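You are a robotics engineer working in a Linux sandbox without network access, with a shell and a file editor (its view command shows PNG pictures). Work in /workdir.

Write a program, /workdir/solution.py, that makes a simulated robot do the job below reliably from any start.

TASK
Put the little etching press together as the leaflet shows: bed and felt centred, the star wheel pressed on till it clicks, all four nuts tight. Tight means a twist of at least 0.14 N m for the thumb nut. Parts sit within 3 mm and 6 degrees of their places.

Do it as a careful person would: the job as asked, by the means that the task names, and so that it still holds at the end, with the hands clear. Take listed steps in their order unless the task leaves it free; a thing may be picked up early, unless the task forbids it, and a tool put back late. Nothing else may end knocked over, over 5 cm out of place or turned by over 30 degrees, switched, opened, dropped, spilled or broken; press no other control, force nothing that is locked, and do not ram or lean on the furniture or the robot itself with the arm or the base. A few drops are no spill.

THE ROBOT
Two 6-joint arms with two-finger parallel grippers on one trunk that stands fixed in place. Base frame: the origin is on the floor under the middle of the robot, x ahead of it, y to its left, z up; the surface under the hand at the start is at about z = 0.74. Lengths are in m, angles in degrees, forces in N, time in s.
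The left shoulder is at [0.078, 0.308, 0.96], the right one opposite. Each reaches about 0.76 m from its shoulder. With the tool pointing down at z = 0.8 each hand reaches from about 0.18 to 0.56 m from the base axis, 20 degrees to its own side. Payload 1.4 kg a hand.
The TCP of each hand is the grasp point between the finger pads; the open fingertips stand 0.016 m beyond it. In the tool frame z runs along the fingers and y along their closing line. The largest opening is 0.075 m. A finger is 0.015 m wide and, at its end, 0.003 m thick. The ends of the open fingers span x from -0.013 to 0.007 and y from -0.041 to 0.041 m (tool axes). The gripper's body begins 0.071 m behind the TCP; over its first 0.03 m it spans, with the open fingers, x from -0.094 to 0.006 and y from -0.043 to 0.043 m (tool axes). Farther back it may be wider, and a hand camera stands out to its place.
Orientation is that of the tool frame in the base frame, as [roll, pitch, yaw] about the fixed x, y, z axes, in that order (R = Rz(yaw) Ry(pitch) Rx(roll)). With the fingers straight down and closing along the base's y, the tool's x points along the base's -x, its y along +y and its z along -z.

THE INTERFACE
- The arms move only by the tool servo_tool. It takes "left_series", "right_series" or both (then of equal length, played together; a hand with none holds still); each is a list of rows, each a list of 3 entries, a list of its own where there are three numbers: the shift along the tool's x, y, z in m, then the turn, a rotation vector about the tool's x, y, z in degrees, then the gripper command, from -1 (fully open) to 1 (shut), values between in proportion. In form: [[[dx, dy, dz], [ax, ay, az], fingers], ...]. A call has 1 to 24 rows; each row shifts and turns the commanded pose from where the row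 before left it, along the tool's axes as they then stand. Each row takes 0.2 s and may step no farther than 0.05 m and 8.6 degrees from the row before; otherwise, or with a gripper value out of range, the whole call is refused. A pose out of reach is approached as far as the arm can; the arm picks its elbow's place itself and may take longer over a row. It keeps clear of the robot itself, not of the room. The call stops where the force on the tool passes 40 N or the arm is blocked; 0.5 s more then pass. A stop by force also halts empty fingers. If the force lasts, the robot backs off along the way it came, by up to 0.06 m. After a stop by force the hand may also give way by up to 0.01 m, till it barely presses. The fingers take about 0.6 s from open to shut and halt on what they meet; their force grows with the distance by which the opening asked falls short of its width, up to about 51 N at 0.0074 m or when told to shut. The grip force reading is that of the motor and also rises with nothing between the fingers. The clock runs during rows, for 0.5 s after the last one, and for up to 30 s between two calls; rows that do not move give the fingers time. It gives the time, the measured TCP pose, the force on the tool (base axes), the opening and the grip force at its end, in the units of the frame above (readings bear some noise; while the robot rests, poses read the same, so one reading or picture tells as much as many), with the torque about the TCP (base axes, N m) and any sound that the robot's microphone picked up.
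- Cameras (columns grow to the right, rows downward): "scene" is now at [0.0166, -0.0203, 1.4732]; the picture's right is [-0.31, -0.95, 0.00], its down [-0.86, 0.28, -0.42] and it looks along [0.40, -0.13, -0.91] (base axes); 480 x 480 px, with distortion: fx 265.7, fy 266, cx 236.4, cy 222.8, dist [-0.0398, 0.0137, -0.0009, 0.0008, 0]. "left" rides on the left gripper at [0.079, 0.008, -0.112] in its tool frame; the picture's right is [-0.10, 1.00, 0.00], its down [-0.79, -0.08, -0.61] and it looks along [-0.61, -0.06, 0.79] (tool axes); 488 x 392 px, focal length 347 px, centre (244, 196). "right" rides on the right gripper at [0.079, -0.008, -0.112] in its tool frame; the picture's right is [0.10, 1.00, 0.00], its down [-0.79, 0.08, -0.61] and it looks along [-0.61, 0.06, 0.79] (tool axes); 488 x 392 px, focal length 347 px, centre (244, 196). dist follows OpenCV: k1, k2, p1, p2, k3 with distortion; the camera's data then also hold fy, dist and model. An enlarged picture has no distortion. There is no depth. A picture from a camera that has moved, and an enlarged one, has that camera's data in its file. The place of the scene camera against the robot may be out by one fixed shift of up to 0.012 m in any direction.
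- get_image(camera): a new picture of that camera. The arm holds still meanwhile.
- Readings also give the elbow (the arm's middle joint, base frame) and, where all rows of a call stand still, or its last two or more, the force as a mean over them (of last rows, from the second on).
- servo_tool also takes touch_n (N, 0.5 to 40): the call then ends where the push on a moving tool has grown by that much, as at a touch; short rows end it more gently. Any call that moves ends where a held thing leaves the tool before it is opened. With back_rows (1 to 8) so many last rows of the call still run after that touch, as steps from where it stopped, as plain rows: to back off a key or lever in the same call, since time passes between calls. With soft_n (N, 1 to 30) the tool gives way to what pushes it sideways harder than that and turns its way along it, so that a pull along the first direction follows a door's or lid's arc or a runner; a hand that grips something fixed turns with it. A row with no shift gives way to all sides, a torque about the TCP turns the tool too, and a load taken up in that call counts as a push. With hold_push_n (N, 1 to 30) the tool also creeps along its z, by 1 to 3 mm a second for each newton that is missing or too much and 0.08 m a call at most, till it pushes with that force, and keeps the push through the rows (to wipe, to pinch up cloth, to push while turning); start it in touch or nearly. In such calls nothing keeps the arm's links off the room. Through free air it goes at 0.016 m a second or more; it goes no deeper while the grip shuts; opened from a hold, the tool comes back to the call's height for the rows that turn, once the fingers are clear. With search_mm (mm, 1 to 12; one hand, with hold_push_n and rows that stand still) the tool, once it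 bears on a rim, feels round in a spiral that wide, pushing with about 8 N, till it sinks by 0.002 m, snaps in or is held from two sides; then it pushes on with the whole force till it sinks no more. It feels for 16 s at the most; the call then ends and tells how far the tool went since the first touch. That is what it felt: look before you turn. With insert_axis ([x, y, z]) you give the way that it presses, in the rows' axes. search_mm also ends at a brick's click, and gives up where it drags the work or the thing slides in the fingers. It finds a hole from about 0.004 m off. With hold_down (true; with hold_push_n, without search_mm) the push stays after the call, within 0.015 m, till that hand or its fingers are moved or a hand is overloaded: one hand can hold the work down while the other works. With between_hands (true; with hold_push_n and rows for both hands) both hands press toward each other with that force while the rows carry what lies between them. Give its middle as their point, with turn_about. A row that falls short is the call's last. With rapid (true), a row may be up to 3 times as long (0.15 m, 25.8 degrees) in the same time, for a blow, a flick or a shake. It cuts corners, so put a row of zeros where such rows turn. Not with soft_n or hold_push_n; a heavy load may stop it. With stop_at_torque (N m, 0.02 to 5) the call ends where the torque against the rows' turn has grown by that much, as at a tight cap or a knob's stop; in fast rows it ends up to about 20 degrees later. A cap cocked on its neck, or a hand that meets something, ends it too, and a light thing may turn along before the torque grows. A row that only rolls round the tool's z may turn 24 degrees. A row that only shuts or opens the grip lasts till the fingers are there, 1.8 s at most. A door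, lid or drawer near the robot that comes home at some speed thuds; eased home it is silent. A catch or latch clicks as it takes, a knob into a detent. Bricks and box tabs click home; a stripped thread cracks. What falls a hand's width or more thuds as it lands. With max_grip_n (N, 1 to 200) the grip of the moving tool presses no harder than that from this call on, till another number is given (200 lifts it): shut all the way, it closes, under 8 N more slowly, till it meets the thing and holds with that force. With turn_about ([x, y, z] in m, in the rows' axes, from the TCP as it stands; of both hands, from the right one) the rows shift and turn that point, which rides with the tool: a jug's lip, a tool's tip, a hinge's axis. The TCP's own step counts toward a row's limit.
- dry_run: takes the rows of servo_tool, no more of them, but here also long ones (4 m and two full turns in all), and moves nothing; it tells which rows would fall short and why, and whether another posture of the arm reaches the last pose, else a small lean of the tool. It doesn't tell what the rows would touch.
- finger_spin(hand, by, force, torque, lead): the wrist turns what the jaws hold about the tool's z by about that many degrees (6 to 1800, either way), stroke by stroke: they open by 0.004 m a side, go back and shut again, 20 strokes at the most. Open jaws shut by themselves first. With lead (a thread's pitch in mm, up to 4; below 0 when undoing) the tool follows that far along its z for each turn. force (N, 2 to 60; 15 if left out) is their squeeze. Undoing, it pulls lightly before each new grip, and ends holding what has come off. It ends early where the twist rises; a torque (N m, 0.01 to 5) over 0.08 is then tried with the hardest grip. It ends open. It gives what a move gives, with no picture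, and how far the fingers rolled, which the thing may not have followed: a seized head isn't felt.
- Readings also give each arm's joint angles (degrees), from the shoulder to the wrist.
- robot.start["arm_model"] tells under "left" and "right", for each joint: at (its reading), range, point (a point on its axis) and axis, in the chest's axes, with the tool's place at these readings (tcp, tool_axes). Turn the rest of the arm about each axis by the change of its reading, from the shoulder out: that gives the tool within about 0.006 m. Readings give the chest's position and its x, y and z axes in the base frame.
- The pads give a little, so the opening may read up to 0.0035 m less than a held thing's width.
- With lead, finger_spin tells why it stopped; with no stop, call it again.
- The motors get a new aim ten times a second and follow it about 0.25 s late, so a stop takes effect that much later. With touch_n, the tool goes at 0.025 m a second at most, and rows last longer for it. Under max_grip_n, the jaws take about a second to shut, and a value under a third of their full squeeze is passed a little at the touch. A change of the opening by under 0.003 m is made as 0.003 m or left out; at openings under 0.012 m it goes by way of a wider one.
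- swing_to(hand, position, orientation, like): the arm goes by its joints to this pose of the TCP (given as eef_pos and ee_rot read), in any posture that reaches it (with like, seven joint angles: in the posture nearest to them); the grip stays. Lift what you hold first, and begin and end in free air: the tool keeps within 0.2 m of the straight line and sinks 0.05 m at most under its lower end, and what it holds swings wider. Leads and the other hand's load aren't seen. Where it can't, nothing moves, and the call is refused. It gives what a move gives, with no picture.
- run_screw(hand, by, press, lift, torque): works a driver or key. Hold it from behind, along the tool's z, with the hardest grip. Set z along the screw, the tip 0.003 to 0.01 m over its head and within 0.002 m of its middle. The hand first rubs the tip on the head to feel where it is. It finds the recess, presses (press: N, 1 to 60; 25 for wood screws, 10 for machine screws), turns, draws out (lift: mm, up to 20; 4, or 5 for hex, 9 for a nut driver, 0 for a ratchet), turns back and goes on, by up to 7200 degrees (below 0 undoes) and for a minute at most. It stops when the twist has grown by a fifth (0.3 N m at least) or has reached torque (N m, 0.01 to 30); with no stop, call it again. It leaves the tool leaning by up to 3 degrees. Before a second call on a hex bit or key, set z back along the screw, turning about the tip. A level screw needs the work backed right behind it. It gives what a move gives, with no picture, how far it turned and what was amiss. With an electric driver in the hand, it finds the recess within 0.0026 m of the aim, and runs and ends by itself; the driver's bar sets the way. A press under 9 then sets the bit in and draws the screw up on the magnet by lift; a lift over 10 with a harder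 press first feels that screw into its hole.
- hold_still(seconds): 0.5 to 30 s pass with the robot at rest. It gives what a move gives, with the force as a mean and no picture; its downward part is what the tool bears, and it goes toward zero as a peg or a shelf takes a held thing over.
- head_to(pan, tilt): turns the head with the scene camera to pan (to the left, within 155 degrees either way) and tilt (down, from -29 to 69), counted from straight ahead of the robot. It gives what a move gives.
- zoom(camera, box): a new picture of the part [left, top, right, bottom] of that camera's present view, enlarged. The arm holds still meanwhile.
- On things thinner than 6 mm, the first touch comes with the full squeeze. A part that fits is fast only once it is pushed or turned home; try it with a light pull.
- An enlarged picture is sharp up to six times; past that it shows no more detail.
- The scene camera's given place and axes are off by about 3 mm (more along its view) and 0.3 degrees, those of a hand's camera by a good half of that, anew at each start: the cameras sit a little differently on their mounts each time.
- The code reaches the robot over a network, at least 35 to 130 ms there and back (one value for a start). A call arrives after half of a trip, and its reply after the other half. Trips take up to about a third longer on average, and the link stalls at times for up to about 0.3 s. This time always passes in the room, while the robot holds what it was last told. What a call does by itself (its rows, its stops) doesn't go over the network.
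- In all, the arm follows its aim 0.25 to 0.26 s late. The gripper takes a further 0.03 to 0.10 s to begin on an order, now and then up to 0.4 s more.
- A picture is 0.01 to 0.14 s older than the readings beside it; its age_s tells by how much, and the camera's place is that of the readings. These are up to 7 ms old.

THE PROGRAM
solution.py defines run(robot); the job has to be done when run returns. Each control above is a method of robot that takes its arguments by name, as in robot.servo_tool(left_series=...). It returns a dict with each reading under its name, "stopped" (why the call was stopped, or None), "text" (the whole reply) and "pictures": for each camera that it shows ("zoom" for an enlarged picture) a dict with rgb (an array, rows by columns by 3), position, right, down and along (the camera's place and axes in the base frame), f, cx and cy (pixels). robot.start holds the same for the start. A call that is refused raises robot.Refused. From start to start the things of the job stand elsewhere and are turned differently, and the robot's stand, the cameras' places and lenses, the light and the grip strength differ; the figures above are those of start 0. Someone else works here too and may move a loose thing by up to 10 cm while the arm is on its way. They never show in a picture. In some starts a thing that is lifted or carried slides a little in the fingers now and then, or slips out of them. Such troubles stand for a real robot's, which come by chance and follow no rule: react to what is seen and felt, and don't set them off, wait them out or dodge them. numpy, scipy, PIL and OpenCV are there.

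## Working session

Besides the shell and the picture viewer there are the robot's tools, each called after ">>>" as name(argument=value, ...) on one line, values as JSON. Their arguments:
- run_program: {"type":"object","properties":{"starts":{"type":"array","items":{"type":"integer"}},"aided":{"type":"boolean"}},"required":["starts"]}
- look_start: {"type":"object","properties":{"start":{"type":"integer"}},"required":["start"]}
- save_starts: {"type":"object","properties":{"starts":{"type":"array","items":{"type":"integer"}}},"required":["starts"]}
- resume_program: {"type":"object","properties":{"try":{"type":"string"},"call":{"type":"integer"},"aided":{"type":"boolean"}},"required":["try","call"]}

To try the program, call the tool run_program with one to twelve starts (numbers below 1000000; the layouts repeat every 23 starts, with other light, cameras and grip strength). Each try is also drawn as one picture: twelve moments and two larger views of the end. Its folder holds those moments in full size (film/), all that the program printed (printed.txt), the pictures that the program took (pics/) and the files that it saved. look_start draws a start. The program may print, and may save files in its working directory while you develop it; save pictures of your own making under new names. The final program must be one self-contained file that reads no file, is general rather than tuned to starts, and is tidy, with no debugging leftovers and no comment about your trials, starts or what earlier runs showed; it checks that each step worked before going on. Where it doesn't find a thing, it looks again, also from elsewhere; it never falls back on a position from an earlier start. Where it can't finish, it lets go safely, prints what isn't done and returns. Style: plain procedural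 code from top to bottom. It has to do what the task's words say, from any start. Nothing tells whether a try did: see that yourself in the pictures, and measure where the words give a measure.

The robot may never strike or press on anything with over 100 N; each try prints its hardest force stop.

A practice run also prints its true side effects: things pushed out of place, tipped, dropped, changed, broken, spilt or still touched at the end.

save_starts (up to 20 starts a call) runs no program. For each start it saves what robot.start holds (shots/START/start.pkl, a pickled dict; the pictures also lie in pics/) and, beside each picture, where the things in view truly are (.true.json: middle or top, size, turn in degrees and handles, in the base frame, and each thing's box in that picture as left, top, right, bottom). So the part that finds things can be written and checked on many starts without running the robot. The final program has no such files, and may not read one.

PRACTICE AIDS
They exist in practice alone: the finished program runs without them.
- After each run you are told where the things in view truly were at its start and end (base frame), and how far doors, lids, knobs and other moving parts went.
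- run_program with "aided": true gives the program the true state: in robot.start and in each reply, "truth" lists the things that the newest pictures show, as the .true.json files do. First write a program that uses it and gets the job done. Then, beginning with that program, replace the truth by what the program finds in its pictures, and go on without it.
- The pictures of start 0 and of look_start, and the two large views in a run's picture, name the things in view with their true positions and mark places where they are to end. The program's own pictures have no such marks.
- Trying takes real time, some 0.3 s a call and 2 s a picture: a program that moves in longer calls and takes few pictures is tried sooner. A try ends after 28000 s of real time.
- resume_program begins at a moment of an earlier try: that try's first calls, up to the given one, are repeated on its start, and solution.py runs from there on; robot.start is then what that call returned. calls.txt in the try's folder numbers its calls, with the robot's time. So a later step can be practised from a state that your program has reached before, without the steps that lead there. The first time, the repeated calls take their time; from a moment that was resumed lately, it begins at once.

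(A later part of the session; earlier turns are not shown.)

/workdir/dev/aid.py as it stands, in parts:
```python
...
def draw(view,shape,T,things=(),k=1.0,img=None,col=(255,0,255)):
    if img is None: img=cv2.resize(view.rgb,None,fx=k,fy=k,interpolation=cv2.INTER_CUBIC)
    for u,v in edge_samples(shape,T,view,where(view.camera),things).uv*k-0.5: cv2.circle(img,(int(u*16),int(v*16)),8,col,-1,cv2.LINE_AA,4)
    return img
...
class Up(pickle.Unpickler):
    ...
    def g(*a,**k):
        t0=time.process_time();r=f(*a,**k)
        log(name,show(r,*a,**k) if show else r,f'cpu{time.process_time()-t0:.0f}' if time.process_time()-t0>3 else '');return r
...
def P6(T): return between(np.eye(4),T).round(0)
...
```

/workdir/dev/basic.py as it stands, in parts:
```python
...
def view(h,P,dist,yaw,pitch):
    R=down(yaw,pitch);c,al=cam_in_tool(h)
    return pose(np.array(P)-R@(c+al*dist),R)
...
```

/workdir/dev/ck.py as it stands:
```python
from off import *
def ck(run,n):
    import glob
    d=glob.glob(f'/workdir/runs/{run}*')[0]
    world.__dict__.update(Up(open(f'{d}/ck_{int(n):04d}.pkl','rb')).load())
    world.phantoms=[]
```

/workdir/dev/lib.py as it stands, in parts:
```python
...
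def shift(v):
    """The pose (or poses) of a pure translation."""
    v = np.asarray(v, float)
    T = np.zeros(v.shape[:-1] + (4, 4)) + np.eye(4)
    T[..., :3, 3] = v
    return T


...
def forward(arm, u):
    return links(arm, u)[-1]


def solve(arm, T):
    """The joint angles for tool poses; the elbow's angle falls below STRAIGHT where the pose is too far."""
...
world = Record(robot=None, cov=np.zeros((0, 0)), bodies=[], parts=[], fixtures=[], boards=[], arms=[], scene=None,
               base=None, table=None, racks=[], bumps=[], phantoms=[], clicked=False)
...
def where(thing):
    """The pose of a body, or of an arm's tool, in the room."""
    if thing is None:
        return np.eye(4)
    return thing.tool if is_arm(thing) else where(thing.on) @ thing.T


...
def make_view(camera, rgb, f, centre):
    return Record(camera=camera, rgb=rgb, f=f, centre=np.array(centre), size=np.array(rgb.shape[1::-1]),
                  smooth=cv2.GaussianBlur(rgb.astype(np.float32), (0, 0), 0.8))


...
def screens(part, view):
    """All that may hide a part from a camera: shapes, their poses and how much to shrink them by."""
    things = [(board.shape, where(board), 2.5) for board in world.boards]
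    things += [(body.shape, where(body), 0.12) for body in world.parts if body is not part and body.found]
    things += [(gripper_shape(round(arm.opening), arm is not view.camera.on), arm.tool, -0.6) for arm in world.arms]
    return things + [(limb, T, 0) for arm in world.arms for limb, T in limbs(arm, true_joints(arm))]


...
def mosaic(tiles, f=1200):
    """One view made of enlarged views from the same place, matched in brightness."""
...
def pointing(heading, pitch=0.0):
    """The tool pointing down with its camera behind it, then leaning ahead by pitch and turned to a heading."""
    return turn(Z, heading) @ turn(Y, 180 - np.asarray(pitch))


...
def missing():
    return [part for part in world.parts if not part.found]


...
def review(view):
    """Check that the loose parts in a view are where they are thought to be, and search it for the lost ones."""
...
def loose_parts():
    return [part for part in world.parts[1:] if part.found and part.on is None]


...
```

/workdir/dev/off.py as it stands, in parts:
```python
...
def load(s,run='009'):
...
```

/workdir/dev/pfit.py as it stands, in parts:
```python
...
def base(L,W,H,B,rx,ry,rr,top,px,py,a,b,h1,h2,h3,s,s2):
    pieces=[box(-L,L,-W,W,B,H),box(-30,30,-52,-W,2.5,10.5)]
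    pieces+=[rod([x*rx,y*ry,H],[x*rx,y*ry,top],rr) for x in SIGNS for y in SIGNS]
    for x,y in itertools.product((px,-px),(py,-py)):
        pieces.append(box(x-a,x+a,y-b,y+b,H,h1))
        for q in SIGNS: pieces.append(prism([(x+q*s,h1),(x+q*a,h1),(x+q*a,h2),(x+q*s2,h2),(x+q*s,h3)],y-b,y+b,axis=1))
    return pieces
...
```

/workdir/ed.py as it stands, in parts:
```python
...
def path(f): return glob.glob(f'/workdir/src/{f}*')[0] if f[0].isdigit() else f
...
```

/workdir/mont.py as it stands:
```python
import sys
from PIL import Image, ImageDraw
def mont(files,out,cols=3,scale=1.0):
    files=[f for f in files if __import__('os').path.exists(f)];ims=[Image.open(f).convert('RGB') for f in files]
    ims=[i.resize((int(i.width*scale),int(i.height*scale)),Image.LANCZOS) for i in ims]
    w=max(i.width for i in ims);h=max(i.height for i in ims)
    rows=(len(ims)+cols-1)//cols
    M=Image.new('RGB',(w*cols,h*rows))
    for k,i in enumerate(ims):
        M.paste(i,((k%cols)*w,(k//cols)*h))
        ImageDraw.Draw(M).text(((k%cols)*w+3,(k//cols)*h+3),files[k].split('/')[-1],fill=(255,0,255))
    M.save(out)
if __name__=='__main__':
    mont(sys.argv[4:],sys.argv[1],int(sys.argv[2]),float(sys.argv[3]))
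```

```bash
cd /workdir; cat src/55_find.py
```

```text
# ---------------------------------------------------------------- finding things

# Colours as the logarithms of red over green and of blue over green, with the table's colour as the anchor.
TINTS = dict(green=[(-0.14, -0.14), (-0.14, -0.25)], wood=[(0.15, -0.25), (0.22, -0.33)],
             blue=[(-0.25, 0.3), (-0.15, 0.2)], red=[(1.1, -0.15), (0.85, -0.1)], brown=[(0.47, -0.22)],
             brass=[(0.26, -0.62), (0.4, -0.9), (0.05, -0.55)], grey=[(0, 0.03), (0.03, -0.04)])
TINT_NAMES = list(TINTS) + ['white', 'black']
LOOKS = dict(base='blue', cheek='blue brass', bed='brown', bridge='red', felt='white', guide='white grey',
             drive='grey white', top='black grey', wheel='black grey white red', block='brass', nut='brass')

# The ways that a part may lie: a turn about x, then about y.
RESTS = dict(base=[(0, 0)], cheek=[(0, 0), (90, 0), (0, 90), (180, 0)], bed=[(0, 0), (90, 0)], felt=[(0, 0)],
             wheel=[(0, 0)], drive=[(0, 0)], top=[(0, 0), (90, 0)], guide=[(0, 0)], bridge=[(0, 0), (90, 0)],
             block=[(0, 0), (180, 0), (90, 0), (0, 90)], nut=[(0, 0), (180, 0), (90, 15)])

# Parts that are laid out on sleepers, and all those that leave sleepers or chocks behind.
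RAISED = ('bed', 'felt', 'bridge')
RACKED = RAISED + ('drive', 'top')


def rests(kind):
    return [turn(X, a) @ turn(Y, b) for a, b in RESTS[kind]]


@functools.cache
def any_way(kind):
    """Turns of a part that bring each of its sides up, but for its symmetries, in steps of about 20 degrees."""
    kept = []
    for tilt, spin in itertools.product(range(0, 181, 20), range(0, 360, 10)):
        T = turn(X, tilt) @ turn(Z, spin)
        ups = symmetries(kind)[:, :3, :3] @ T[2, :3]
        if all(angle_between(ups, A[2, :3]).min() > 17 for A in kept):
            kept.append(T)
    return kept


def tints(view):
    """The name (as an index) of each pixel's colour."""
    light = np.log(view.smooth + 4)
    colour = np.stack([light[..., 0] - light[..., 1], light[..., 2] - light[..., 1], light.mean(2)], -1)
    greenish = (colour[..., 0] < -0.07) & (colour[..., 1] < -0.04)
    if greenish.mean() > 0.03:
        colour -= np.median(colour[greenish], axis=0) - [-0.14, -0.14, 0]
    else:
        colour[..., 2] -= np.median(colour[..., 2])
    index = np.argmin([np.min([(colour[..., 0] - a) ** 2 + (colour[..., 1] - b) ** 2 for a, b in samples], axis=0)
                       for samples in TINTS.values()], axis=0)
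    name = TINT_NAMES.index
    index[(index == name('grey')) & (colour[..., 2] > 0.2)] = name('white')
    index[(index == name('grey')) & (colour[..., 2] < -0.5)] = name('black')
    index[(index == name('wood')) & (view.smooth[..., 1] > 228)] = name('brass')
    return index


def tinted(view, names):
    if not hasattr(view, 'tints'):
        view.tints = tints(view)
    return np.isin(view.tints, [TINT_NAMES.index(name) for name in names.split()]).astype(np.uint8)


def on_plane(view, uv, height):
    """The points at a height that pixels show."""
    C = where(view.camera)
    rays = np.c_[(np.atleast_2d(uv) - view.centre) / view.f, np.ones(len(np.atleast_2d(uv)))] @ C[:3, :3].T
    return spot(C) + rays * (height - C[2, 3]) / np.minimum(rays[:, 2:], -0.05)


def floors():
    """The level tops that things may lie on, the lowest first: half their sizes, their poses and their heights."""
    tops = [(board.shape.high[:2], where(board), TABLE + BOARD) for board in world.boards]
    if world.base.found:
        tops.append((np.array([104.5, 50.2]), where(world.base), TABLE + FEET + 12))
    return tops + [(part.shape.high[:2], where(part), spot(where(part))[2] + part.shape.high[2])
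                   for part in world.parts if part.seated and part.kind in ('bed', 'felt')]


def ground(points):
    """The height of the table, board or press under each point."""
    heights = np.full(points.shape[:-1], TABLE)
    for half, T, height in floors():
        heights[(np.abs(apply(inverse(T), points)[..., :2]) < half).all(-1)] = height
    return heights


def floor_seen(view, uv):
    """The height of the floor that something small at a pixel lies on."""
    return max([TABLE] + [height for _, _, height in floors() if ground(on_plane(view, uv, height + 7))[0] >= height])


def inside_table(points):
    """How far points are inside the table's rim."""
    return -(points[..., :2] @ world.table[:, :2].T + world.table[:, 2]).max(-1)


def grounded(shape, T):
    """The pose T let down (or lifted) until the shape touches the table or a board."""
    points = apply(T, shape.probes)
    return shift(-(points[..., 2] - ground(points)).min(-1)[..., None] * Z) @ T


def silhouette(solids, T, view, low=(0, 0), size=None, scale=1.0):
    """The mask of convex solids at T in a view, or in a scaled cut of it."""
    mask = np.zeros((view.size if size is None else size)[::-1], np.uint8)
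    M = inverse(where(view.camera)) @ T
    for corners in solids:
        uv = ((pixels(view, apply(M, corners)) - low) * scale - 0.5).clip(-4000, 8000)
        cv2.fillConvexPoly(mask, cv2.convexHull((uv * 8).astype(np.int32)), 1, shift=3)
    return mask


def blobs(mask, least):
    """The boxes (corner, size) and areas of the mask's patches of at least so many pixels."""
    count, labels, stats, _ = cv2.connectedComponentsWithStats(mask)
    return [(stats[i, :2], stats[i, 2:4], labels == i) for i in range(1, count) if stats[i, 4] >= least]


def guesses(kind, ways, view, mask, corner, size):
    """Ratings and poses in which a part's outline matches the mask within a box: a few for each way to lie."""
    shape = SHAPES[kind]
    middle = (shape.low + shape.high) / 2
    yaws = turn(Z, np.arange(0, 360, 10))
    poses = np.concatenate([yaws @ way for way in ways]) @ shift(-middle)
    floor = floor_seen(view, corner + size / 2)
    for _ in range(2):
        centres = spot(poses, middle)
        places = on_plane(view, np.tile(corner + size / 2, (len(poses), 1)), np.maximum(centres[:, 2:], floor + 2))
        poses = grounded(shape, shift(places - centres) @ poses)
    uv = pixels(view, apply(inverse(where(view.camera)) @ poses, shape.corners))
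    half = np.abs(uv - corner - size / 2).max() + 6
    scale = min(1.0, 36 / half)
    low, span = corner + size / 2 - half, np.full(2, int(2 * half * scale))
    pad = np.ceil(np.maximum(size - 0.7 * np.ptp(uv, axis=1).min(0), 12) * scale / 2).astype(int)
    cut = cv2.warpAffine(cv2.blur(mask.astype(np.float32), (int(1 / scale) | 1,) * 2),
                         np.c_[np.eye(2) * scale, pad - (low - 0.5) * scale - 0.5], tuple((span + 2 * pad).tolist()))
    chosen = []
    for group in poses.reshape(len(ways), -1, 4, 4):
        rated = []
        for T in group:
            inside = silhouette(shape.solids, T, view, low, span, scale).astype(np.float32)
            band = cv2.dilate(inside, np.ones((5, 5))) - inside
            match = cv2.matchTemplate(cut, inside / (inside.sum() + 1) - 0.8 * band / (band.sum() + 1), cv2.TM_CCORR)
            _, rating, _, at = cv2.minMaxLoc(match)
            there = on_plane(view, corner + size / 2 + (at - pad) / scale, spot(T, middle)[2])[0]
            rated.append((rating, shift(there - spot(T, middle)) @ T))
        kept = []
        for rating, T in sorted(rated, key=lambda pair: -pair[0])[:16]:
            if len(kept) < 3 and not any(alike(kind, T, B, 6, 14) for _, B in kept):
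                kept.append((rating, grounded(shape, T)))
        chosen += kept
    chosen.sort(key=lambda pair: -pair[0])
    return chosen[0][0], [T for rating, T in chosen if rating > max(0.3, chosen[0][0] - 0.2)]


def twins(kind, A, B):
    """The poses that look the same as A; round parts are spun to come as near as they can to B."""
    if kind in ('guide', 'top', 'drive', 'nut'):
        flips = np.array([A] if kind in ('drive', 'nut') else [A, A @ turn(Z, 180)])
        spins = flips[:, None] @ (turn(Z, np.arange(0, 360, 30)) if kind == 'nut' else turn(Y, np.arange(0, 360, 2)))
        fits = (spins[..., :3, :3] * B[:3, :3]).sum((-1, -2))
        return spins[np.arange(len(flips)), fits.argmax(1)]
    turns = turn(Z, [0, 90, 180, 270] if kind == 'wheel' else [0, 180])
    if kind in ('bed', 'felt', 'bridge'):
        turns = np.concatenate([turns, turns @ turn(X, 180)])
    return A @ turns


def nearest_twin(kind, A, B):
    options = twins(kind, A, B)
    return options[(options[:, :3, :3] * B[:3, :3]).sum((1, 2)).argmax()]


def alike(kind, A, B, mm, degrees):
    miss = between(nearest_twin(kind, A, B), B)
    return norm(miss[:3]) < mm and norm(miss[3:]) < degrees


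def colour_share(part, T, view):
    """How much of the visible outline of a part at T has the part's colours."""
    uv = pixels(view, apply(inverse(where(view.camera)) @ T, part.shape.corners))
    low, high = uv.min(0).clip(0, view.size - 1).astype(int), uv.max(0).clip(1, view.size).astype(int)
    size = np.maximum(high - low, 1)
    inside = silhouette(part.shape.solids, T, view, low, size)
    for shape, B, _ in screens(part, view)[len(world.boards):]:
        if not in_sight(apply(T, part.shape.probes), spot(where(view.camera)), [(shape, B, 1.0)]).all():
            inside &= 1 - silhouette(shape.solids, B, view, low, size)
    mask = tinted(view, LOOKS[part.kind])[low[1]:low[1] + size[1], low[0]:low[0] + size[0]]
    return (mask & inside).sum() / (inside.sum() + 1)


def lying(kind, T):
    """The nearest pose in which a part lies flat, and how many degrees that is away."""
    if kind in ('guide', 'top', 'drive') and abs(T[2, 1]) < 0.7:
        ups = [T[:3, :3].T @ unit(Z - T[:3, 1] * T[2, 1])]
    else:
        ups = [A[:3, :3].T @ Z for rest in rests(kind) for A in twins(kind, rest, T)]
    tilt = min((swing(T[:3, :3] @ up, Z) for up in ups), key=norm)
    return grounded(SHAPES[kind], nudge(T, np.r_[0, 0, 0, tilt])), norm(tilt)


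def identify(part, view, poses, most):
    """The best fit of a part from these poses; it lies flat unless a tilt fits clearly better."""
    best = Record(quality=0.0)
    things = screens(part, view)
    raised_by = SLEEPER / 2 * (part.kind in RAISED)
    for flat in (True, False):
        for T in [T for T in poses if not flat or lying(part.kind, T)[1] < 1][:most]:
            depth = np.r_[unit(spot(T) - spot(where(view.camera))), 0, 0, 0]
            H = depth @ sway(view.camera, spot(T))
            sigmas = six((2, 1 + raised_by), (0.5, 5)) if flat else six((2, 3), (12, 6))
            cov = np.outer(depth, depth) * (H @ world.cov @ H) + np.diag(sigmas ** 2)
            found = fit(part.shape, shift(raised_by * Z) @ T, cov, view, things, 2)
            if found.score and found.score > best.quality:
                share = min(1, colour_share(part, found.T, view) / 0.8)
                found.quality, found.flat = (found.score - 0.04 * (not flat)) * np.sqrt(share), flat
                found.quality -= sum(0.05 for place in world.phantoms if norm(place - spot(found.T)) < 15)
                best = max(best, found, key=lambda f: f.quality)
        if best.quality > 0.76:
            break
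    return best


def register(part, view, found):
    """Take a part to lie where it was found."""
    eye, T = spot(where(view.camera)), found.T
    raised_by = SLEEPER / 2 * (part.kind in RAISED)
    for _ in range(2):
        resting = lying(part.kind, T)[0] if found.flat else grounded(part.shape, T)
        way = spot(T) - eye
        T = shift(way * (resting[2, 3] + raised_by - T[2, 3]) / way[2]) @ T
    restart(part, T, six(2, 1.5))
    part.found, part.sought = True, False
    again = try_fit(part, view)
    restart(part, T, six((30, 0.3 + raised_by if found.flat else 3), 10))
    if again.score:
        learn(part, view, again)
    if found.flat:
        assume(part, lying(part.kind, part.T)[0], six(1e3, (0.05 if part is world.base else 0.3, 1e3)))


def unexplained(view, names, in_front=False):
    """The pixels of these colours that no known thing accounts for; with in_front, parts of other colours do not."""
    mask = tinted(view, names)
    known = [(part.shape.solids, where(part)) for part in world.parts
             if part.found and not (in_front and set(names.split()).isdisjoint(LOOKS[part.kind].split()))]
    for solids, T in known + [([thing.footprint], np.eye(4)) for thing in world.fixtures]:
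        if (apply(inverse(where(view.camera)) @ T, np.concatenate(solids))[:, 2] > 10).all():
            mask &= 1 - cv2.dilate(silhouette(solids, T, view), np.ones((3, 3), np.uint8))
    return mask


def leads(view, kinds, in_front):
    """Each patch of the colours of these kinds with each kind that it may be; the most promising come first."""
    mask = unexplained(view, LOOKS[kinds[0]], in_front)
    result = []
    for corner, size, patch in blobs(opened(cv2.morphologyEx(mask, cv2.MORPH_CLOSE, np.ones((3, 3))), 3), 60):
        place = on_plane(view, corner + size / 2, TABLE + 10)[0]
        per_mm = view.f / norm(place - spot(where(view.camera)))
        at_hand = inside_table(place) > -12 and norm((np.abs(place) - SHOULDER)[:2]) < 760
        for kind in kinds:
            extent = np.sort(SHAPES[kind].high - SHAPES[kind].low) * per_mm
            big_enough = patch.sum() > (0.08 if kind == 'wheel' else 0.2) * extent[1:].prod()
            if big_enough and size.max() < extent[2] * 3 + 60 * per_mm and at_hand:
                rating, poses = guesses(kind, rests(kind), view, mask, corner, size)
                result.append(Record(kind=kind, patch=(view, mask, corner, size), rating=rating, poses=poses, quality=0))
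    return sorted(result, key=lambda lead: -lead.rating)


def follow_up(found, wanted, view):
    """Fit parts to the leads, first as they usually lie and then, while too few fit well, in any way at all."""
    examples = {part.kind: part for part in wanted}

    def short_of(kind):
        return sum(lead.quality > 0.72 and lead.kind == kind for lead in found) < sum(part.kind == kind for part in wanted)

    def take_up(lead, poses, most):
        best = identify(examples[lead.kind], view, poses, most)
        if best.quality > lead.quality:
            lead.quality, lead.fit = best.quality, best

    for lead in found:
        if len(examples) > 1 or short_of(lead.kind):
            take_up(lead, lead.poses, 8 if SHAPES[lead.kind].radius < 45 else 3)
    unclear = [lead for lead in found if lead.kind != 'base' and lead.rating > 0.25 and
               not any(rival.quality > 0.72 and rival.patch[2] is lead.patch[2] for rival in found)]
    for lead in unclear[:4]:
        if short_of(lead.kind):
            take_up(lead, guesses(lead.kind, any_way(lead.kind), *lead.patch)[1], 12)


def search(view, parts, least=0.58, in_front=False):
    """Find as many as possible of these parts in a view."""
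    for colours in dict.fromkeys(LOOKS.values()):
        wanted = [part for part in parts if not part.found and LOOKS[part.kind] == colours]
        while wanted:
            found = leads(view, list({part.kind: None for part in wanted}), in_front)
            follow_up(found, wanted, view)
            for lead in sorted(found, key=lambda lead: -lead.quality):
                free = [part for part in wanted if part.kind == lead.kind and not part.found]
                if free and lead.quality > least and not any(
                        part.found and norm(spot(where(part)) - spot(lead.fit.T)) < 14 for part in wanted):
                    register(free[0], view, lead.fit)
            wanted = [part for part in wanted if not part.found] if any(part.found for part in wanted) else []


def mosaic(tiles, f=1200):
    """One view made of enlarged views from the same place, matched in brightness."""
    spans = np.array([[-tile.centre * f / tile.f, (tile.size - tile.centre) * f / tile.f] for tile in tiles])
    low = np.floor(spans[:, 0].min(0))
    rgb = np.zeros((*np.ceil(spans[:, 1].max(0) - low).astype(int)[::-1], 3), np.uint8)
    for tile, (a, b) in zip(tiles, spans - low):
        i, j = np.ceil(a + 2).astype(int), np.floor(b - 2).astype(int)
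        M = np.c_[np.eye(2) * f / tile.f, a - i + 0.5 * f / tile.f - 0.5]
        new = cv2.warpAffine(tile.rgb, M, tuple((j - i).tolist()), flags=cv2.INTER_CUBIC).astype(np.float32)
        old = rgb[i[1]:j[1], i[0]:j[0]]
        shared = (old.min(2) > 20) & (old.max(2) < 240) & (new.max(2) < 240)
        gain = np.median(old[shared] / np.maximum(new[shared], 1)) if shared.sum() > 200 else 1
        old[:] = (new * gain).clip(0, 255)
    return make_view(tiles[0].camera, rgb, f, -low)


def panorama(points):
    """A sharp view from the head of all the area that the points span."""
    camera = world.scene
    uv = plain_pixels(camera, points).clip(0, camera.size - 1)
    cells = np.unique(((uv - uv.min(0)) // 88).astype(int), axis=0) * 88 + uv.min(0)
    cells = cells[np.argsort(norm(cells + 44 - uv.mean(0)))]
    return mosaic([zoom(camera, corner - 4, corner + 92) for corner in cells])


def hull_on_plane(view, patch, height):
    contours = cv2.findContours(patch.astype(np.uint8), cv2.RETR_EXTERNAL, cv2.CHAIN_APPROX_SIMPLE)[0]
    corners = cv2.approxPolyDP(cv2.convexHull(np.concatenate(contours)), 1.5, True)[:, 0] + 0.5
    return on_plane(view, corners, height)


def opened(mask, size):
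    return cv2.morphologyEx(mask, cv2.MORPH_OPEN, np.ones((size, size), np.uint8))


def map_table(view):
    """Find the table's rim and the boards on it."""
    top = sum(patch for _, _, patch in blobs(opened(tinted(view, 'green'), 7), 30000))
    world.rim = hull_on_plane(view, top, TABLE)
    world.table = ConvexHull(world.rim[:, :2]).equations
    world.boards = []
    for _, _, patch in blobs(opened(tinted(view, 'wood'), 7), 20000):
        centre, sides, yaw = cv2.minAreaRect(hull_on_plane(view, patch, TABLE + BOARD)[:, :2].astype(np.float32))
        if inside_table(np.array(centre)) > min(sides) / 2 > 40:
            T, tries = shift([*centre, TABLE]) @ turn(Z, yaw), []
            for a, b in np.round(np.array(sides) / 10) * 5 + list(itertools.product((0, -5, 5), repeat=2)):
                shape = make_shape([box(-a, a, -b, b, 0, BOARD)], 4)
                found = fit(shape, T, np.diag(six((4, 1), (0.05, 1)) ** 2), view, screens(None, view))
                tries.append((found.score, Record(shape=shape, T=found.T if found.score > 0.35 else T, on=None)))
            board = max(tries, key=lambda pair: pair[0])[1]
            board.T = shift([*spot(board.T)[:2], TABLE]) @ turn(Z, np.arctan2(board.T[1, 0], board.T[0, 0]) / RAD)
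            world.boards.append(board)


def map_clutter(view, names, least):
    """Take all large things of these colours that stand on the table, and are no parts, as obstacles."""
    mask = unexplained(view, names) & cv2.erode(silhouette([world.rim], np.eye(4), view), np.ones((21, 21)))
    for shape, T, _ in screens(None, view)[-8:]:
        mask &= 1 - cv2.dilate(silhouette(shape.solids, T, view), np.ones((41, 41)))
    for board in world.boards:
        mask &= 1 - silhouette(board.shape.solids, where(board), view)
    for _, _, patch in blobs(opened(cv2.morphologyEx(mask, cv2.MORPH_CLOSE, np.ones((5, 5))), 11), 4000):
        rim = hull_on_plane(view, patch, TABLE)
        area = cv2.contourArea(rim[:, :2].astype(np.float32))
        if area > least and inside_table(rim).max() > 80:
            shape = make_shape([prism(rim[:, :2], TABLE, TABLE + min(0.004 * area, 280))], 50)
            world.fixtures.append(Record(shape=shape, T=np.eye(4), on=None, found=True, footprint=rim))
```

```bash
cd /workdir; cat src/65_survey.py
```

```text
# ---------------------------------------------------------------- getting to know the place

# A hand's camera sees best this far above its axis, clear of the fingers.
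ABOVE_FINGERS = 13


def parts_of(kind):
    return [part for part in world.parts if part.kind == kind]


def list_parts():
    for kind in LOOKS:
        for _ in SEATS.get(kind, [None]):
            world.parts.append(add_body(np.eye(4), six(1, 1), kind=kind, shape=SHAPES[kind], found=False,
                                        sought=False, seated=False, number=None, twist=0.0, drags=[], tight=False))
    world.base = world.parts[0]


def overview():
    """A sharp view from the head of all that the arms can reach."""
    return panorama(np.array(list(itertools.product(range(230, 811, 29), range(-640, 621, 30), (740, 860))), float))


def survey():
    """Find the table, the parts and whatever else stands about."""
    world.fixtures, world.red = [], np.zeros((2, 2))
    for part in world.parts:
        part.found = False
    for arm in world.arms:
        park(arm)
    view = world.overview = overview()
    map_table(view)
    search(view, world.parts[:3])
    if not world.base.found:
        raise Trouble('the base is not to be found')
    map_clutter(view, 'white grey black', 25000)
    search(view, world.parts)
    map_clutter(view, 'blue red brown brass grey white black', 5000)
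    note_red_mark(view)
    world.racks = [(part.shape, where(part)) for part in world.parts if part.found and part.kind in RACKED]


def note_red_mark(view):
    """Count the red and all visible pixels at the two places where the base's mark may be."""
    T, C = where(world.base), where(view.camera)
    for count, side in zip(world.red, (-1, 1)):
        points = apply(T, np.array([[x, side * 51, z] for x in range(-24, 25, 3) for z in (5, 6.5, 8)]))
        facing = side * T[:3, 1] @ unit(spot(C) - points[0])
        uv = pixels(view, apply(inverse(C), points)).astype(int)
        seen = in_sight(points, spot(C), screens(world.base, view)) & ((uv >= 0) & (uv < view.size)).all(1)
        count += max(facing - 0.1, 0) * np.array([tinted(view, 'red brown')[uv[seen, 1], uv[seen, 0]].sum(), seen.sum()])


def settle_red_side():
    """Turn the base's frame so that its red mark is on the side of -y; say whether that is certain."""
    votes = 3 * world.red[:, 0] - world.red[:, 1]
    if votes[1] > votes[0]:
        world.base.T, world.red = world.base.T @ turn(Z, 180), world.red[::-1].copy()
    return abs(votes[0] - votes[1]) > 8


def heading_to(arm, point):
    way = point - SHOULDER * [1, arm.side, 1]
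    return np.arctan2(way[..., 1], way[..., 0]) / RAD


def vantage(arm, point, distance, aside=0.0, pitch=0.0, room=25):
    """A free pose of the tool whose camera looks at a point, as near as can be to the distance and turn asked."""
    changes = np.array(list(itertools.product((0, 30, 60, 100, 150), range(-60, 61, 15), range(-50, 51, 10))), float)
    changes = changes[np.argsort(norm(changes * [0.4, 0.6, 1]))]
    tools = pointing(heading_to(arm, point) + aside + changes[:, 1], pitch + changes[:, 2])
    cameras = tools @ arm.camera.T @ turn(X, ABOVE_FINGERS)
    tools = shift(point - (distance + changes[:, :1]) * cameras[:, :3, 2] - spot(cameras)) @ tools
    tools = tools[leeway(arm, tools) > 6][:150]
    free = np.flatnonzero(room_along(arm, solve(arm, tools), room + 1) > room) if len(tools) else []
    if not len(free):
        raise Trouble(f'no place for the {arm.name} hand to look from')
    return tools[free[0]]


def calibrate(arm):
    """Learn an arm's errors by looking at the base and at the parts around it from several sides."""
    good = 0
    for distance, aside, pitch in ((330, 0, 0), (260, 45, 15), (260, -45, -10), (300, 20, 25), (300, -20, 10)):
        travel(arm, vantage(arm, spot(where(world.base), 60 * Z), distance, aside, pitch, 30 if good else 60))
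        view = world.view = zoom(arm.camera, np.zeros(2), arm.camera.size)
        if sight(world.base, view):
            good += 1
            note_red_mark(view)
            for part in world.parts[1:]:
                if part.found and try_fit(part, view).amount > 60:
                    sight(part, view, 0.62)
        if good == 3:
            return
    raise Trouble(f'the {arm.name} hand does not see the base')


def missing():
    return [part for part in world.parts if not part.found]


def surroundings(poses):
    """A sharp view from the head of what lies around some poses."""
    around = np.array(list(itertools.product(range(-156, 157, 26), range(-156, 157, 26), (TABLE, TABLE + 120))), float)
    return panorama(np.concatenate([around + spot(T) * [1, 1, 0] for T in poses]))


def follow_base(view):
    """See whether the base, with all that is on it, has been pushed to another place nearby; if so, take that."""
    base, was = world.base, world.base.T
    stays, best = try_fit(base, view, six((2, 0.01), (0.01, 1))), Record(score=0.0, T=was)
    if stays.score > 0.55 or stays.amount < 100:
        return False
    for yaw, mm in [(yaw, 45) for yaw in range(-30, 31, 5)] + [(0, 4)]:
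        base.T = nudge(was, np.r_[0 * Z, yaw * Z]) if mm > 4 else best.T
        found = fit(base.shape, base.T, np.diag(six((mm, 0.5), (0.05, 3)) ** 2), view, screens(base, view), 4)
        best = max(best, found, key=lambda fitted: fitted.score)
    base.T = was
    if best.score < max(0.55, stays.score + 0.15):
        return False
    restart(base, best.T, six((3, 0.3), (0.05, 2)))
    sight(base, view)
    return True


def review(view):
    """Check that the loose parts in a view are where they are thought to be, and search it for the lost ones."""
    if view.camera is world.scene:
        follow_base(view)
    for part in world.parts[bool(mounted()):]:
        if part.found and part.on is None:
            whole = edge_samples(part.shape, where(part), view, where(view.camera), []).weights.sum()
            if whole > 30 and not sight(part, view) and part.last.amount > 0.6 * whole and in_view(part, view):
                part.found = False
    search_seats(view)
    search(view, world.parts)
    search(view, world.parts, 0.64, True)


def search_seats(view):
    """Look whether a lost part that is due next has fallen onto its place on the press, or part of the way there."""
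    due = [kind for kind in SEATS if open_seats(kind)][:1]
    for part in [part for part in missing() if part.kind in due and world.base.found]:
        spins = turn(Z, np.arange(0, 90, 15) if part.kind == 'wheel' else [0])
        heights = shift(np.arange(0, ENTRY[part.kind] + 3, 6)[:, None] * way_out(part.kind))
        poses = np.concatenate([where(world.base) @ heights @ SEATS[part.kind][number] @ spin
                                for number in open_seats(part.kind) for spin in spins])
        things, best = screens(part, view), (0.6, None)
        for T in poses:
            taken = any(twin.found and alike(part.kind, where(twin), T, 9, 180) for twin in parts_of(part.kind))
            found = NOTHING if taken else fit(part.shape, T, np.diag(six(2, 3) ** 2), view, things, 1)
            if found.amount > 25 and found.score > best[0]:
                best = max(best, (found.score * np.sqrt(min(1, colour_share(part, found.T, view) / 0.7)), found.T),
                           key=lambda pair: pair[0])
        if best[1] is not None:
            restart(part, best[1], six(2, 3))
            part.found, part.sought = sight(part, view), False


def in_view(part, view):
    uv = pixels(view, apply(inverse(where(view.camera)) @ where(part), part.shape.corners))
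    return ((uv > 0) & (uv < view.size)).all() and view.rgb[uv[:, 1].astype(int), uv[:, 0].astype(int)].max(1).all()


def find_missing():
    """Look for newly lost parts: from the head where they last were, then everywhere, then with the hands."""
    def lost():
        return [part for part in missing() if not part.sought]

    if not lost():
        return
    for arm in world.arms:
        park(arm)
    poses = [where(part) for part in lost() if where(part)[2, 3] > 0]
    if poses:
        review(surroundings(poses))
    if lost():
        review(overview())
    places = [spot(T) for T in poses + [where(board) for board in world.boards]]
    places += [spot(where(world.base), x * X) for x in (60, -60)]
    for aside, place in itertools.product((0, 50, -50), places):
        for arm in sorted(world.arms, key=lambda arm: -arm.side * place[1]):
            if lost() and not arm.load:
                try:
                    travel(arm, vantage(arm, np.r_[place[:2], TABLE], 300, aside, -10, 40))
                except Trouble:
                    continue
                review(zoom(arm.camera, np.zeros(2), arm.camera.size))
                park(arm)
    for part in missing():
        part.sought = True


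def get_ready():
    """Find everything, and learn the errors of both arms."""
    survey()
    for arm in world.arms:
        use(arm)
        calibrate(arm)
    settle_red_side()
    map_table(world.overview)
```

```bash
cd /workdir; for s in 8 5 2 4; do echo "== $s"; ls runs/034_start$s/ck_* | xargs -n1 basename | sed 's/ck_//;s/.pkl//' | tr '\n' ' '; echo; grep -n "not to be found\|Not done" runs/034_start$s/printed.txt | head -4; done; ls runs/034_start8/pics | sed -n 1,6p; cat runs/034_start8/pics/$(ls runs/034_start8/pics | grep json | sed -n 30p); sed -n 1,40p runs/034_start8/calls.txt | cut -c1-150 | tail -8; grep -n "def zoom" -A22 src/*.py
```

```text
== 8
0028 0114 0147 0182 0217 0250 0294 0306 0345 0364 0397 0429 0493 0506 0600 0693 0786 0879 0972 
976:[600 t1265] TROUBLE a block is not to be found ['f', 'mount', 'advance', 'advance']
977:Trouble: a block is not to be found
1037:[693 t1580] TROUBLE a block is not to be found ['f', 'mount', 'advance', 'advance']
1038:Trouble: a block is not to be found
== 5
0031 0121 0156 0186 0237 0266 0298 0356 0385 0389 0407 0453 0503 0533 0562 0592 0621 0651 0679 0683 0693 0703 0712 0722 0731 0741 0751 0761 0771 0780 0789 0798 0808 0818 0827 0836 0846 0855 0864 0873 0882 0892 0902 0911 0921 0931 0940 0949 0958 0968 0977 0986 0996 1005 1014 1024 1034 1044 1053 1063 1073 1083 1092 1102 1111 1120 1130 1139 1148 1157 1166 1175 1184 1193 1202 1211 1221 1231 1241 1250 1260 1270 1279 1288 1297 1306 1316 1325 1334 1344 1354 1364 1373 1382 1392 1401 1411 1420 1430 1440 1450 1460 1469 1478 1488 1498 1507 1517 1527 1536 1546 1555 1564 1574 1583 1593 1602 1612 1621 1630 1639 1649 1659 1668 1678 1688 1697 1706 1715 1724 1733 1742 1751 1760 1769 1778 1788 1797 1807 1815 1824 1833 1842 1851 1860 1869 1878 1886 1895 1904 1913 1923 1932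 1942 1951 1960 1970 1979 1988 1997 2006 2014 2023 2032 2042 2079 2103 2104 
2421:Not done: a nut is not in its place; a nut is not tight; a nut is not tight; a nut is not tight; a nut is not tight
== 2
0033 0122 0152 0180 0208 0242 0301 0312 0335 0408 0420 0454 0483 0532 0564 0594 0614 0633 0651 0661 0687 0717 0752 0801 0830 0834 0872 0876 0878 0880 0882 
1677:Not done: a nut is not in its place; a nut is not tight; a nut is not tight; a nut is not tight; a nut is not tight
== 4
0036 0098 0136 0157 0176 0213 0243 0272 0310 0336 0437 0538 0594 0699 0804 0909 
823:[538 t1139] TROUBLE a wheel is not to be found ['f', 'mount', 'advance', 'advance']
824:Trouble: a wheel is not to be found
973:[699 t1588] TROUBLE a wheel is not to be found ['f', 'mount', 'advance', 'advance']
974:Trouble: a wheel is not to be found
000_left.json
000_left.png
000_right.json
000_right.png
000_scene.json
000_scene.png
{"position": [0.3133, -0.1371, 0.876], "right": [0.6745, 0.7373, 0.0372], "down": [0.1053, -0.146, 0.9836], "along": [0.7307, -0.6596, -0.1761], "f": 347.2, "cx": 244.0, "cy": 196.0, "age_s": 0.118}33 108.3 s servo_tool
34 108.4 s zoom
35 110.7 s servo_tool
36 112.2 s servo_tool
37 114.0 s servo_tool
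38 116.0 s servo_tool
39 116.1 s zoom
40 121.9 s servo_tool
src/50_vision.py:18:def zoom(camera, low, high, most=6):
src/50_vision.py-19-    """An enlarged view of at least this box of the camera's picture."""
src/50_vision.py-20-    share = np.clip(((high - low) / camera.size).max(), 1 / most, 1)
src/50_vision.py-21-    half = camera.size * share / 2
src/50_vision.py-22-    middle = np.clip((low + high) / 2, half, camera.size - half)
src/50_vision.py-23-    box_ = np.r_[middle - half, middle + half].clip(0, np.tile(camera.size, 2))
src/50_vision.py-24-    picture = world.robot.zoom(camera=camera.name, box=box_.tolist())['pictures']['zoom']
src/50_vision.py-25-    if camera.on is not None:
src/50_vision.py-26-        note_joints(camera.on, solve(camera.on, camera_reading(picture) @ inverse(camera.given)))
src/50_vision.py-27-    return make_view(camera, picture['rgb'], picture['f'], (picture['cx'], picture['cy']))
src/50_vision.py-28-
src/50_vision.py-29-
src/50_vision.py-30-def plain_pixels(camera, points):
src/50_vision.py-31-    """Where points of the room lie in a camera's own picture, with the lens's distortion."""
src/50_vision.py-32-    seen = apply(inverse(where(camera)), points)
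src/50_vision.py-33-    flat = (seen[:, :2] / np.maximum(seen[:, 2:], 1)).clip(-1.2, 1.2)
src/50_vision.py-34-    r2 = (flat ** 2).sum(1, keepdims=True)
src/50_vision.py-35-    return flat * (1 + camera.barrel[0] * r2 + camera.barrel[1] * r2 ** 2) * camera.f + camera.centre
src/50_vision.py-36-
src/50_vision.py-37-
src/50_vision.py:38:def zoom_on(camera, points, margin=8.0):
src/50_vision.py-39-    """An enlarged view of points of the room, with a margin in mm around them."""
src/50_vision.py-40-    uv = plain_pixels(camera, points)
src/50_vision.py-41-    pad = margin * camera.f / norm(points - spot(where(camera))).min()
src/50_vision.py-42-    return zoom(camera, (uv.min(0) - pad).clip(0, camera.size), (uv.max(0) + pad).clip(0, camera.size),
src/50_vision.py-43-                6 if camera.on is None else 4)
src/50_vision.py-44-
src/50_vision.py-45-
src/50_vision.py-46-def screens(part, view):
src/50_vision.py-47-    """All that may hide a part from a camera: shapes, their poses and how much to shrink them by."""
src/50_vision.py-48-    things = [(board.shape, where(board), 2.5) for board in world.boards]
src/50_vision.py-49-    things += [(body.shape, where(body), 0.12) for body in world.parts if body is not part and body.found]
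src/50_vision.py-50-    things += [(gripper_shape(round(arm.opening), arm is not view.camera.on), arm.tool, -0.6) for arm in world.arms]
src/50_vision.py-51-    return things + [(limb, T, 0) for arm in world.arms for limb, T in limbs(arm, true_joints(arm))]
src/50_vision.py-52-
src/50_vision.py-53-
src/50_vision.py-54-def in_sight(points, eye, things):
src/50_vision.py-55-    """Which points of the room none of the things hides from eye."""
src/50_vision.py-56-    clear = np.ones(len(points), bool)
src/50_vision.py-57-    if not len(points):
src/50_vision.py-58-        return clear
src/50_vision.py-59-    middle = points.mean(0)
src/50_vision.py-60-    spread, way = norm(points - middle).max(), unit(middle - eye)
```

```bash
cd /workdir/dev; cat > rv.py <<'E'
from ck import *
import json,glob,os
def pics(run,a,b):
    o=[]
    for f in sorted(glob.glob(f'/workdir/runs/{run}/pics/*.json')):
        n=int(os.path.basename(f).split('_')[0])
        if a<=n<=b:
            d=json.load(open(f));d['rgb']=cv2.imread(f[:-5]+'.png')[...,::-1].copy();d['n']=n;o.append(d)
    return sorted(o,key=lambda d:d['n'])
def head_groups(run,a,b):
    G=[[]]
    for d in pics(run,a,b):
        if d['position'][2]>1.4 and d['f']>1200: G[-1].append(make_view(world.scene,d['rgb'],d['f'],(d['cx'],d['cy'])));G[-1][-1].n=d['n']
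        elif G[-1]: G.append([])
    return [g for g in G if len(g)>3]
def show(view,f='/tmp/a.png',k=.6):
    img=cv2.resize(view.rgb,None,fx=k,fy=k,interpolation=cv2.INTER_AREA)
    for p in world.parts:
        if p.found: draw(view,p.shape,where(p),screens(p,view),k,img)
    cv2.imwrite(f,img[...,::-1])
E
cat > t2.py <<'E'
from rv import *
for run,c,a,b in (('034_start8',693,600,693),('034_start2',876,830,882),('034_start5',683,651,703),('034_start4',538,437,538)):
    ck(run,c)
    for p in world.parts: p.twist=0;p.drags=[];p.tight=False
    G=head_groups(run,a,b);print(run,[(g[0].n,len(g)) for g in G],[p.kind for p in missing()],[(p.kind,P6(where(p))) for p in loose_parts()])
E
python3 t2.py; ls ../runs/034_start8/pics | wc -l;  ls ../runs/034_start8/pics | tail -3
```

```text
034_start8 [] ['block'] [('bridge', array([571., 279., 761.,  -1.,  -2.,  91.])), ('bridge', array([573., 168., 761.,  -1.,  -2.,  91.])), ('nut', array([397., 175., 756.,  -0.,   0.,  16.])), ('nut', array([ 441., -571.,  749.,    1.,    1.,  120.])), ('nut', array([486., 340., 756.,  -0.,   0.,  25.])), ('nut', array([431., 337., 756.,  -0.,   0.,  21.]))]
034_start2 [] ['nut'] []
034_start5 [] ['nut'] [('nut', array([289.,  40., 752.,  56., -11., -11.]))]
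034_start4 [(482, 21)] ['base', 'wheel'] [('bed', array([ 658., -191.,  761.,   -0.,    1.,   90.])), ('bridge', array([501., 525., 744.,   0.,  -2., 122.])), ('bridge', array([402., 619., 746.,   1.,  -2., 121.])), ('felt', array([ 575., -221.,  760.,   -0.,    0.,   90.])), ('top', array([ 485., -175.,  763.,   -7.,    4.,   90.])), ('block', array([449., 391., 764.,   0.,  -2., 107.])), ('block', array([509., 441., 761.,  -1.,  -3., 151.])), ('nut', array([416., 439., 756.,  -0.,   0.,  25.])), ('nut', array([424., 275., 755.,  -0.,   0.,  25.])), ('nut', array([409., 356., 756.,  -0.,   0.,   1.])), ('nut', array([ 437.,  544.,  748.,    0.,    1., -149.]))]
630
991_zoom.png
995_zoom.json
995_zoom.png
```

```bash
cd /workdir/dev; cat > t2.py <<'E'
from rv import *
for run,a,b in (('034_start8',506,700),('034_start2',830,882),('034_start5',651,720)):
    print(run,[(d['n'],round(d['f']),'H' if d['position'][2]>1.4 else 'h') for d in pics(run,a,b)])
E
python3 t2.py
```

```text
034_start8 [(507, 928, 'h'), (511, 515, 'h'), (512, 1236, 'H'), (514, 528, 'h'), (515, 1236, 'H'), (520, 548, 'h'), (521, 1236, 'H'), (524, 513, 'h'), (525, 1238, 'H'), (527, 518, 'h'), (528, 1236, 'H'), (533, 605, 'h'), (534, 1236, 'H'), (537, 677, 'h'), (538, 1236, 'H'), (543, 1034, 'h'), (546, 1136, 'h'), (551, 1013, 'h'), (555, 1023, 'H'), (556, 1030, 'H'), (557, 1014, 'H'), (558, 1011, 'H'), (559, 999, 'H'), (560, 1012, 'H'), (561, 1000, 'H'), (562, 981, 'H'), (563, 979, 'H'), (564, 989, 'H'), (565, 990, 'H'), (569, 347, 'h'), (574, 347, 'h'), (579, 347, 'h'), (585, 347, 'h'), (590, 347, 'h'), (595, 347, 'h'), (600, 347, 'h'), (606, 347, 'h'), (610, 347, 'h'), (615, 347, 'h'), (621, 347, 'h'), (626, 347, 'h'), (632, 347, 'h'), (638, 347, 'h'), (643, 347, 'h'), (648, 347, 'h'), (652, 1023,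 'H'), (653, 1030, 'H'), (655, 1014, 'H'), (656, 1012, 'H'), (657, 999, 'H'), (658, 1011, 'H'), (659, 1000, 'H'), (660, 981, 'H'), (661, 978, 'H'), (662, 989, 'H'), (663, 989, 'H'), (666, 347, 'h'), (671, 347, 'h'), (676, 347, 'h'), (681, 347, 'h'), (687, 347, 'h'), (692, 347, 'h'), (697, 347, 'h')]
034_start2 [(830, 1313, 'h'), (836, 1211, 'h'), (838, 615, 'h'), (840, 641, 'h'), (841, 1623, 'H'), (843, 666, 'h'), (844, 1624, 'H'), (848, 668, 'h'), (849, 1623, 'H'), (853, 836, 'h'), (854, 1623, 'H'), (859, 1312, 'h'), (862, 1368, 'h'), (867, 1270, 'h'), (870, 612, 'h'), (872, 615, 'h'), (873, 1630, 'H'), (875, 673, 'h'), (876, 1628, 'H'), (878, 667, 'h'), (879, 1628, 'H')]
034_start5 [(654, 464, 'h'), (656, 466, 'h'), (657, 1350, 'H'), (659, 466, 'h'), (660, 1352, 'H'), (664, 462, 'h'), (665, 1352, 'H'), (668, 538, 'h'), (669, 1350, 'H'), (673, 1237, 'h'), (676, 1326, 'h'), (681, 1206, 'h'), (683, 602, 'h'), (685, 618, 'h'), (686, 1346, 'H'), (688, 654, 'h'), (689, 1348, 'H'), (693, 653, 'h'), (694, 1348, 'H'), (699, 801, 'h'), (700, 1346, 'H'), (704, 1389, 'h'), (707, 1336, 'h'), (712, 1204, 'h'), (714, 591, 'h'), (716, 611, 'h'), (717, 1350, 'H'), (719, 635, 'h'), (720, 1350, 'H')]
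```

```bash
cd /workdir/dev; sed -i "s/d\['f'\]>1200/d['f']>900/" rv.py; cat > t2.py <<'E'
from rv import *
def go(run,c,a,b,name):
    ck(run,c)
    for p in world.parts: p.twist=0;p.drags=[];p.tight=False
    for arm in world.arms: arm.read=solve(arm,shift([200,500*arm.side,1010])@pointing(40*arm.side,10));arm.tool=forward(arm,arm.read)
    G=head_groups(run,a,b);print(run,[(g[0].n,len(g)) for g in G],[p.kind for p in missing()])
    if not G: return
    v=mosaic(G[0]);t=time.time();B=where(world.base);world.base.found=True
    review(v);print('after',[p.kind for p in missing()],P6(B),P6(where(world.base)),[(p.kind,P6(where(p)).tolist()) for p in loose_parts()],f'{time.time()-t:.0f}s');show(v,f'/tmp/{name}.png')
go('034_start8',600,552,566,'a')
go('034_start4',437,437,538,'b')
E
python3 t2.py; cd ..;  python3 mont.py /tmp/m.png 1 1 /tmp/a.png /tmp/b.png; grep -n "block" runs/034_start8/printed.txt | tail -12 | cut -c1-200
```

```text
034_start8 [(555, 11)] ['block']
976:[600 t1265] TROUBLE a block is not to be found ['f', 'mount', 'advance', 'advance']
977:Trouble: a block is not to be found
1037:[693 t1580] TROUBLE a block is not to be found ['f', 'mount', 'advance', 'advance']
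1038:Trouble: a block is not to be found
1099:[786 t1892] TROUBLE a block is not to be found ['f', 'mount', 'advance', 'advance']
1100:Trouble: a block is not to be found
1160:[879 t2206] TROUBLE a block is not to be found ['f', 'mount', 'advance', 'advance']
1161:Trouble: a block is not to be found
1221:[972 t2524] TROUBLE a block is not to be found ['f', 'mount', 'advance', 'advance']
1222:Trouble: a block is not to be found
1224:Not done: a block is not in its place; a bridge is not in its place; a nut is not in its place; a nut is not tight; a nut is not tight; a nut is not tight; a nut is not tight
1226:[972 t2524] END [('cheek', [-0.5, -1.0, 0.1]), ('cheek', [-0.2, 0.0, 0.3]), ('bed', [2.7, -0.9, -2.4]), ('felt', [-1.2, 0.3, 0.4]), ('guide', [0.6, 0.6, 0.2]), ('guide', [-0.3, 0.3, -0.2]), ('driTraceback (most recent call last):
  File "/workdir/dev/t2.py", line 10, in <module>
    go('034_start8',600,552,566,'a')
    ~~^^^^^^^^^^^^^^^^^^^^^^^^^^^^^^
  File "/workdir/dev/t2.py", line 8, in go
    v=mosaic(G[0]);t=time.time();B=where(world.base);world.base.found=True
  File "/workdir/dev/off.py", line 18, in mosaic
    spans=np.array([[(np.array(c)-[t['cx'],t['cy']])/t['f']*f for c in ([0,0],t['rgb'].shape[1::-1])] for t in tiles])
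                                                                              ~^^^^^^^
TypeError: 'Record' object is not subscriptable
```

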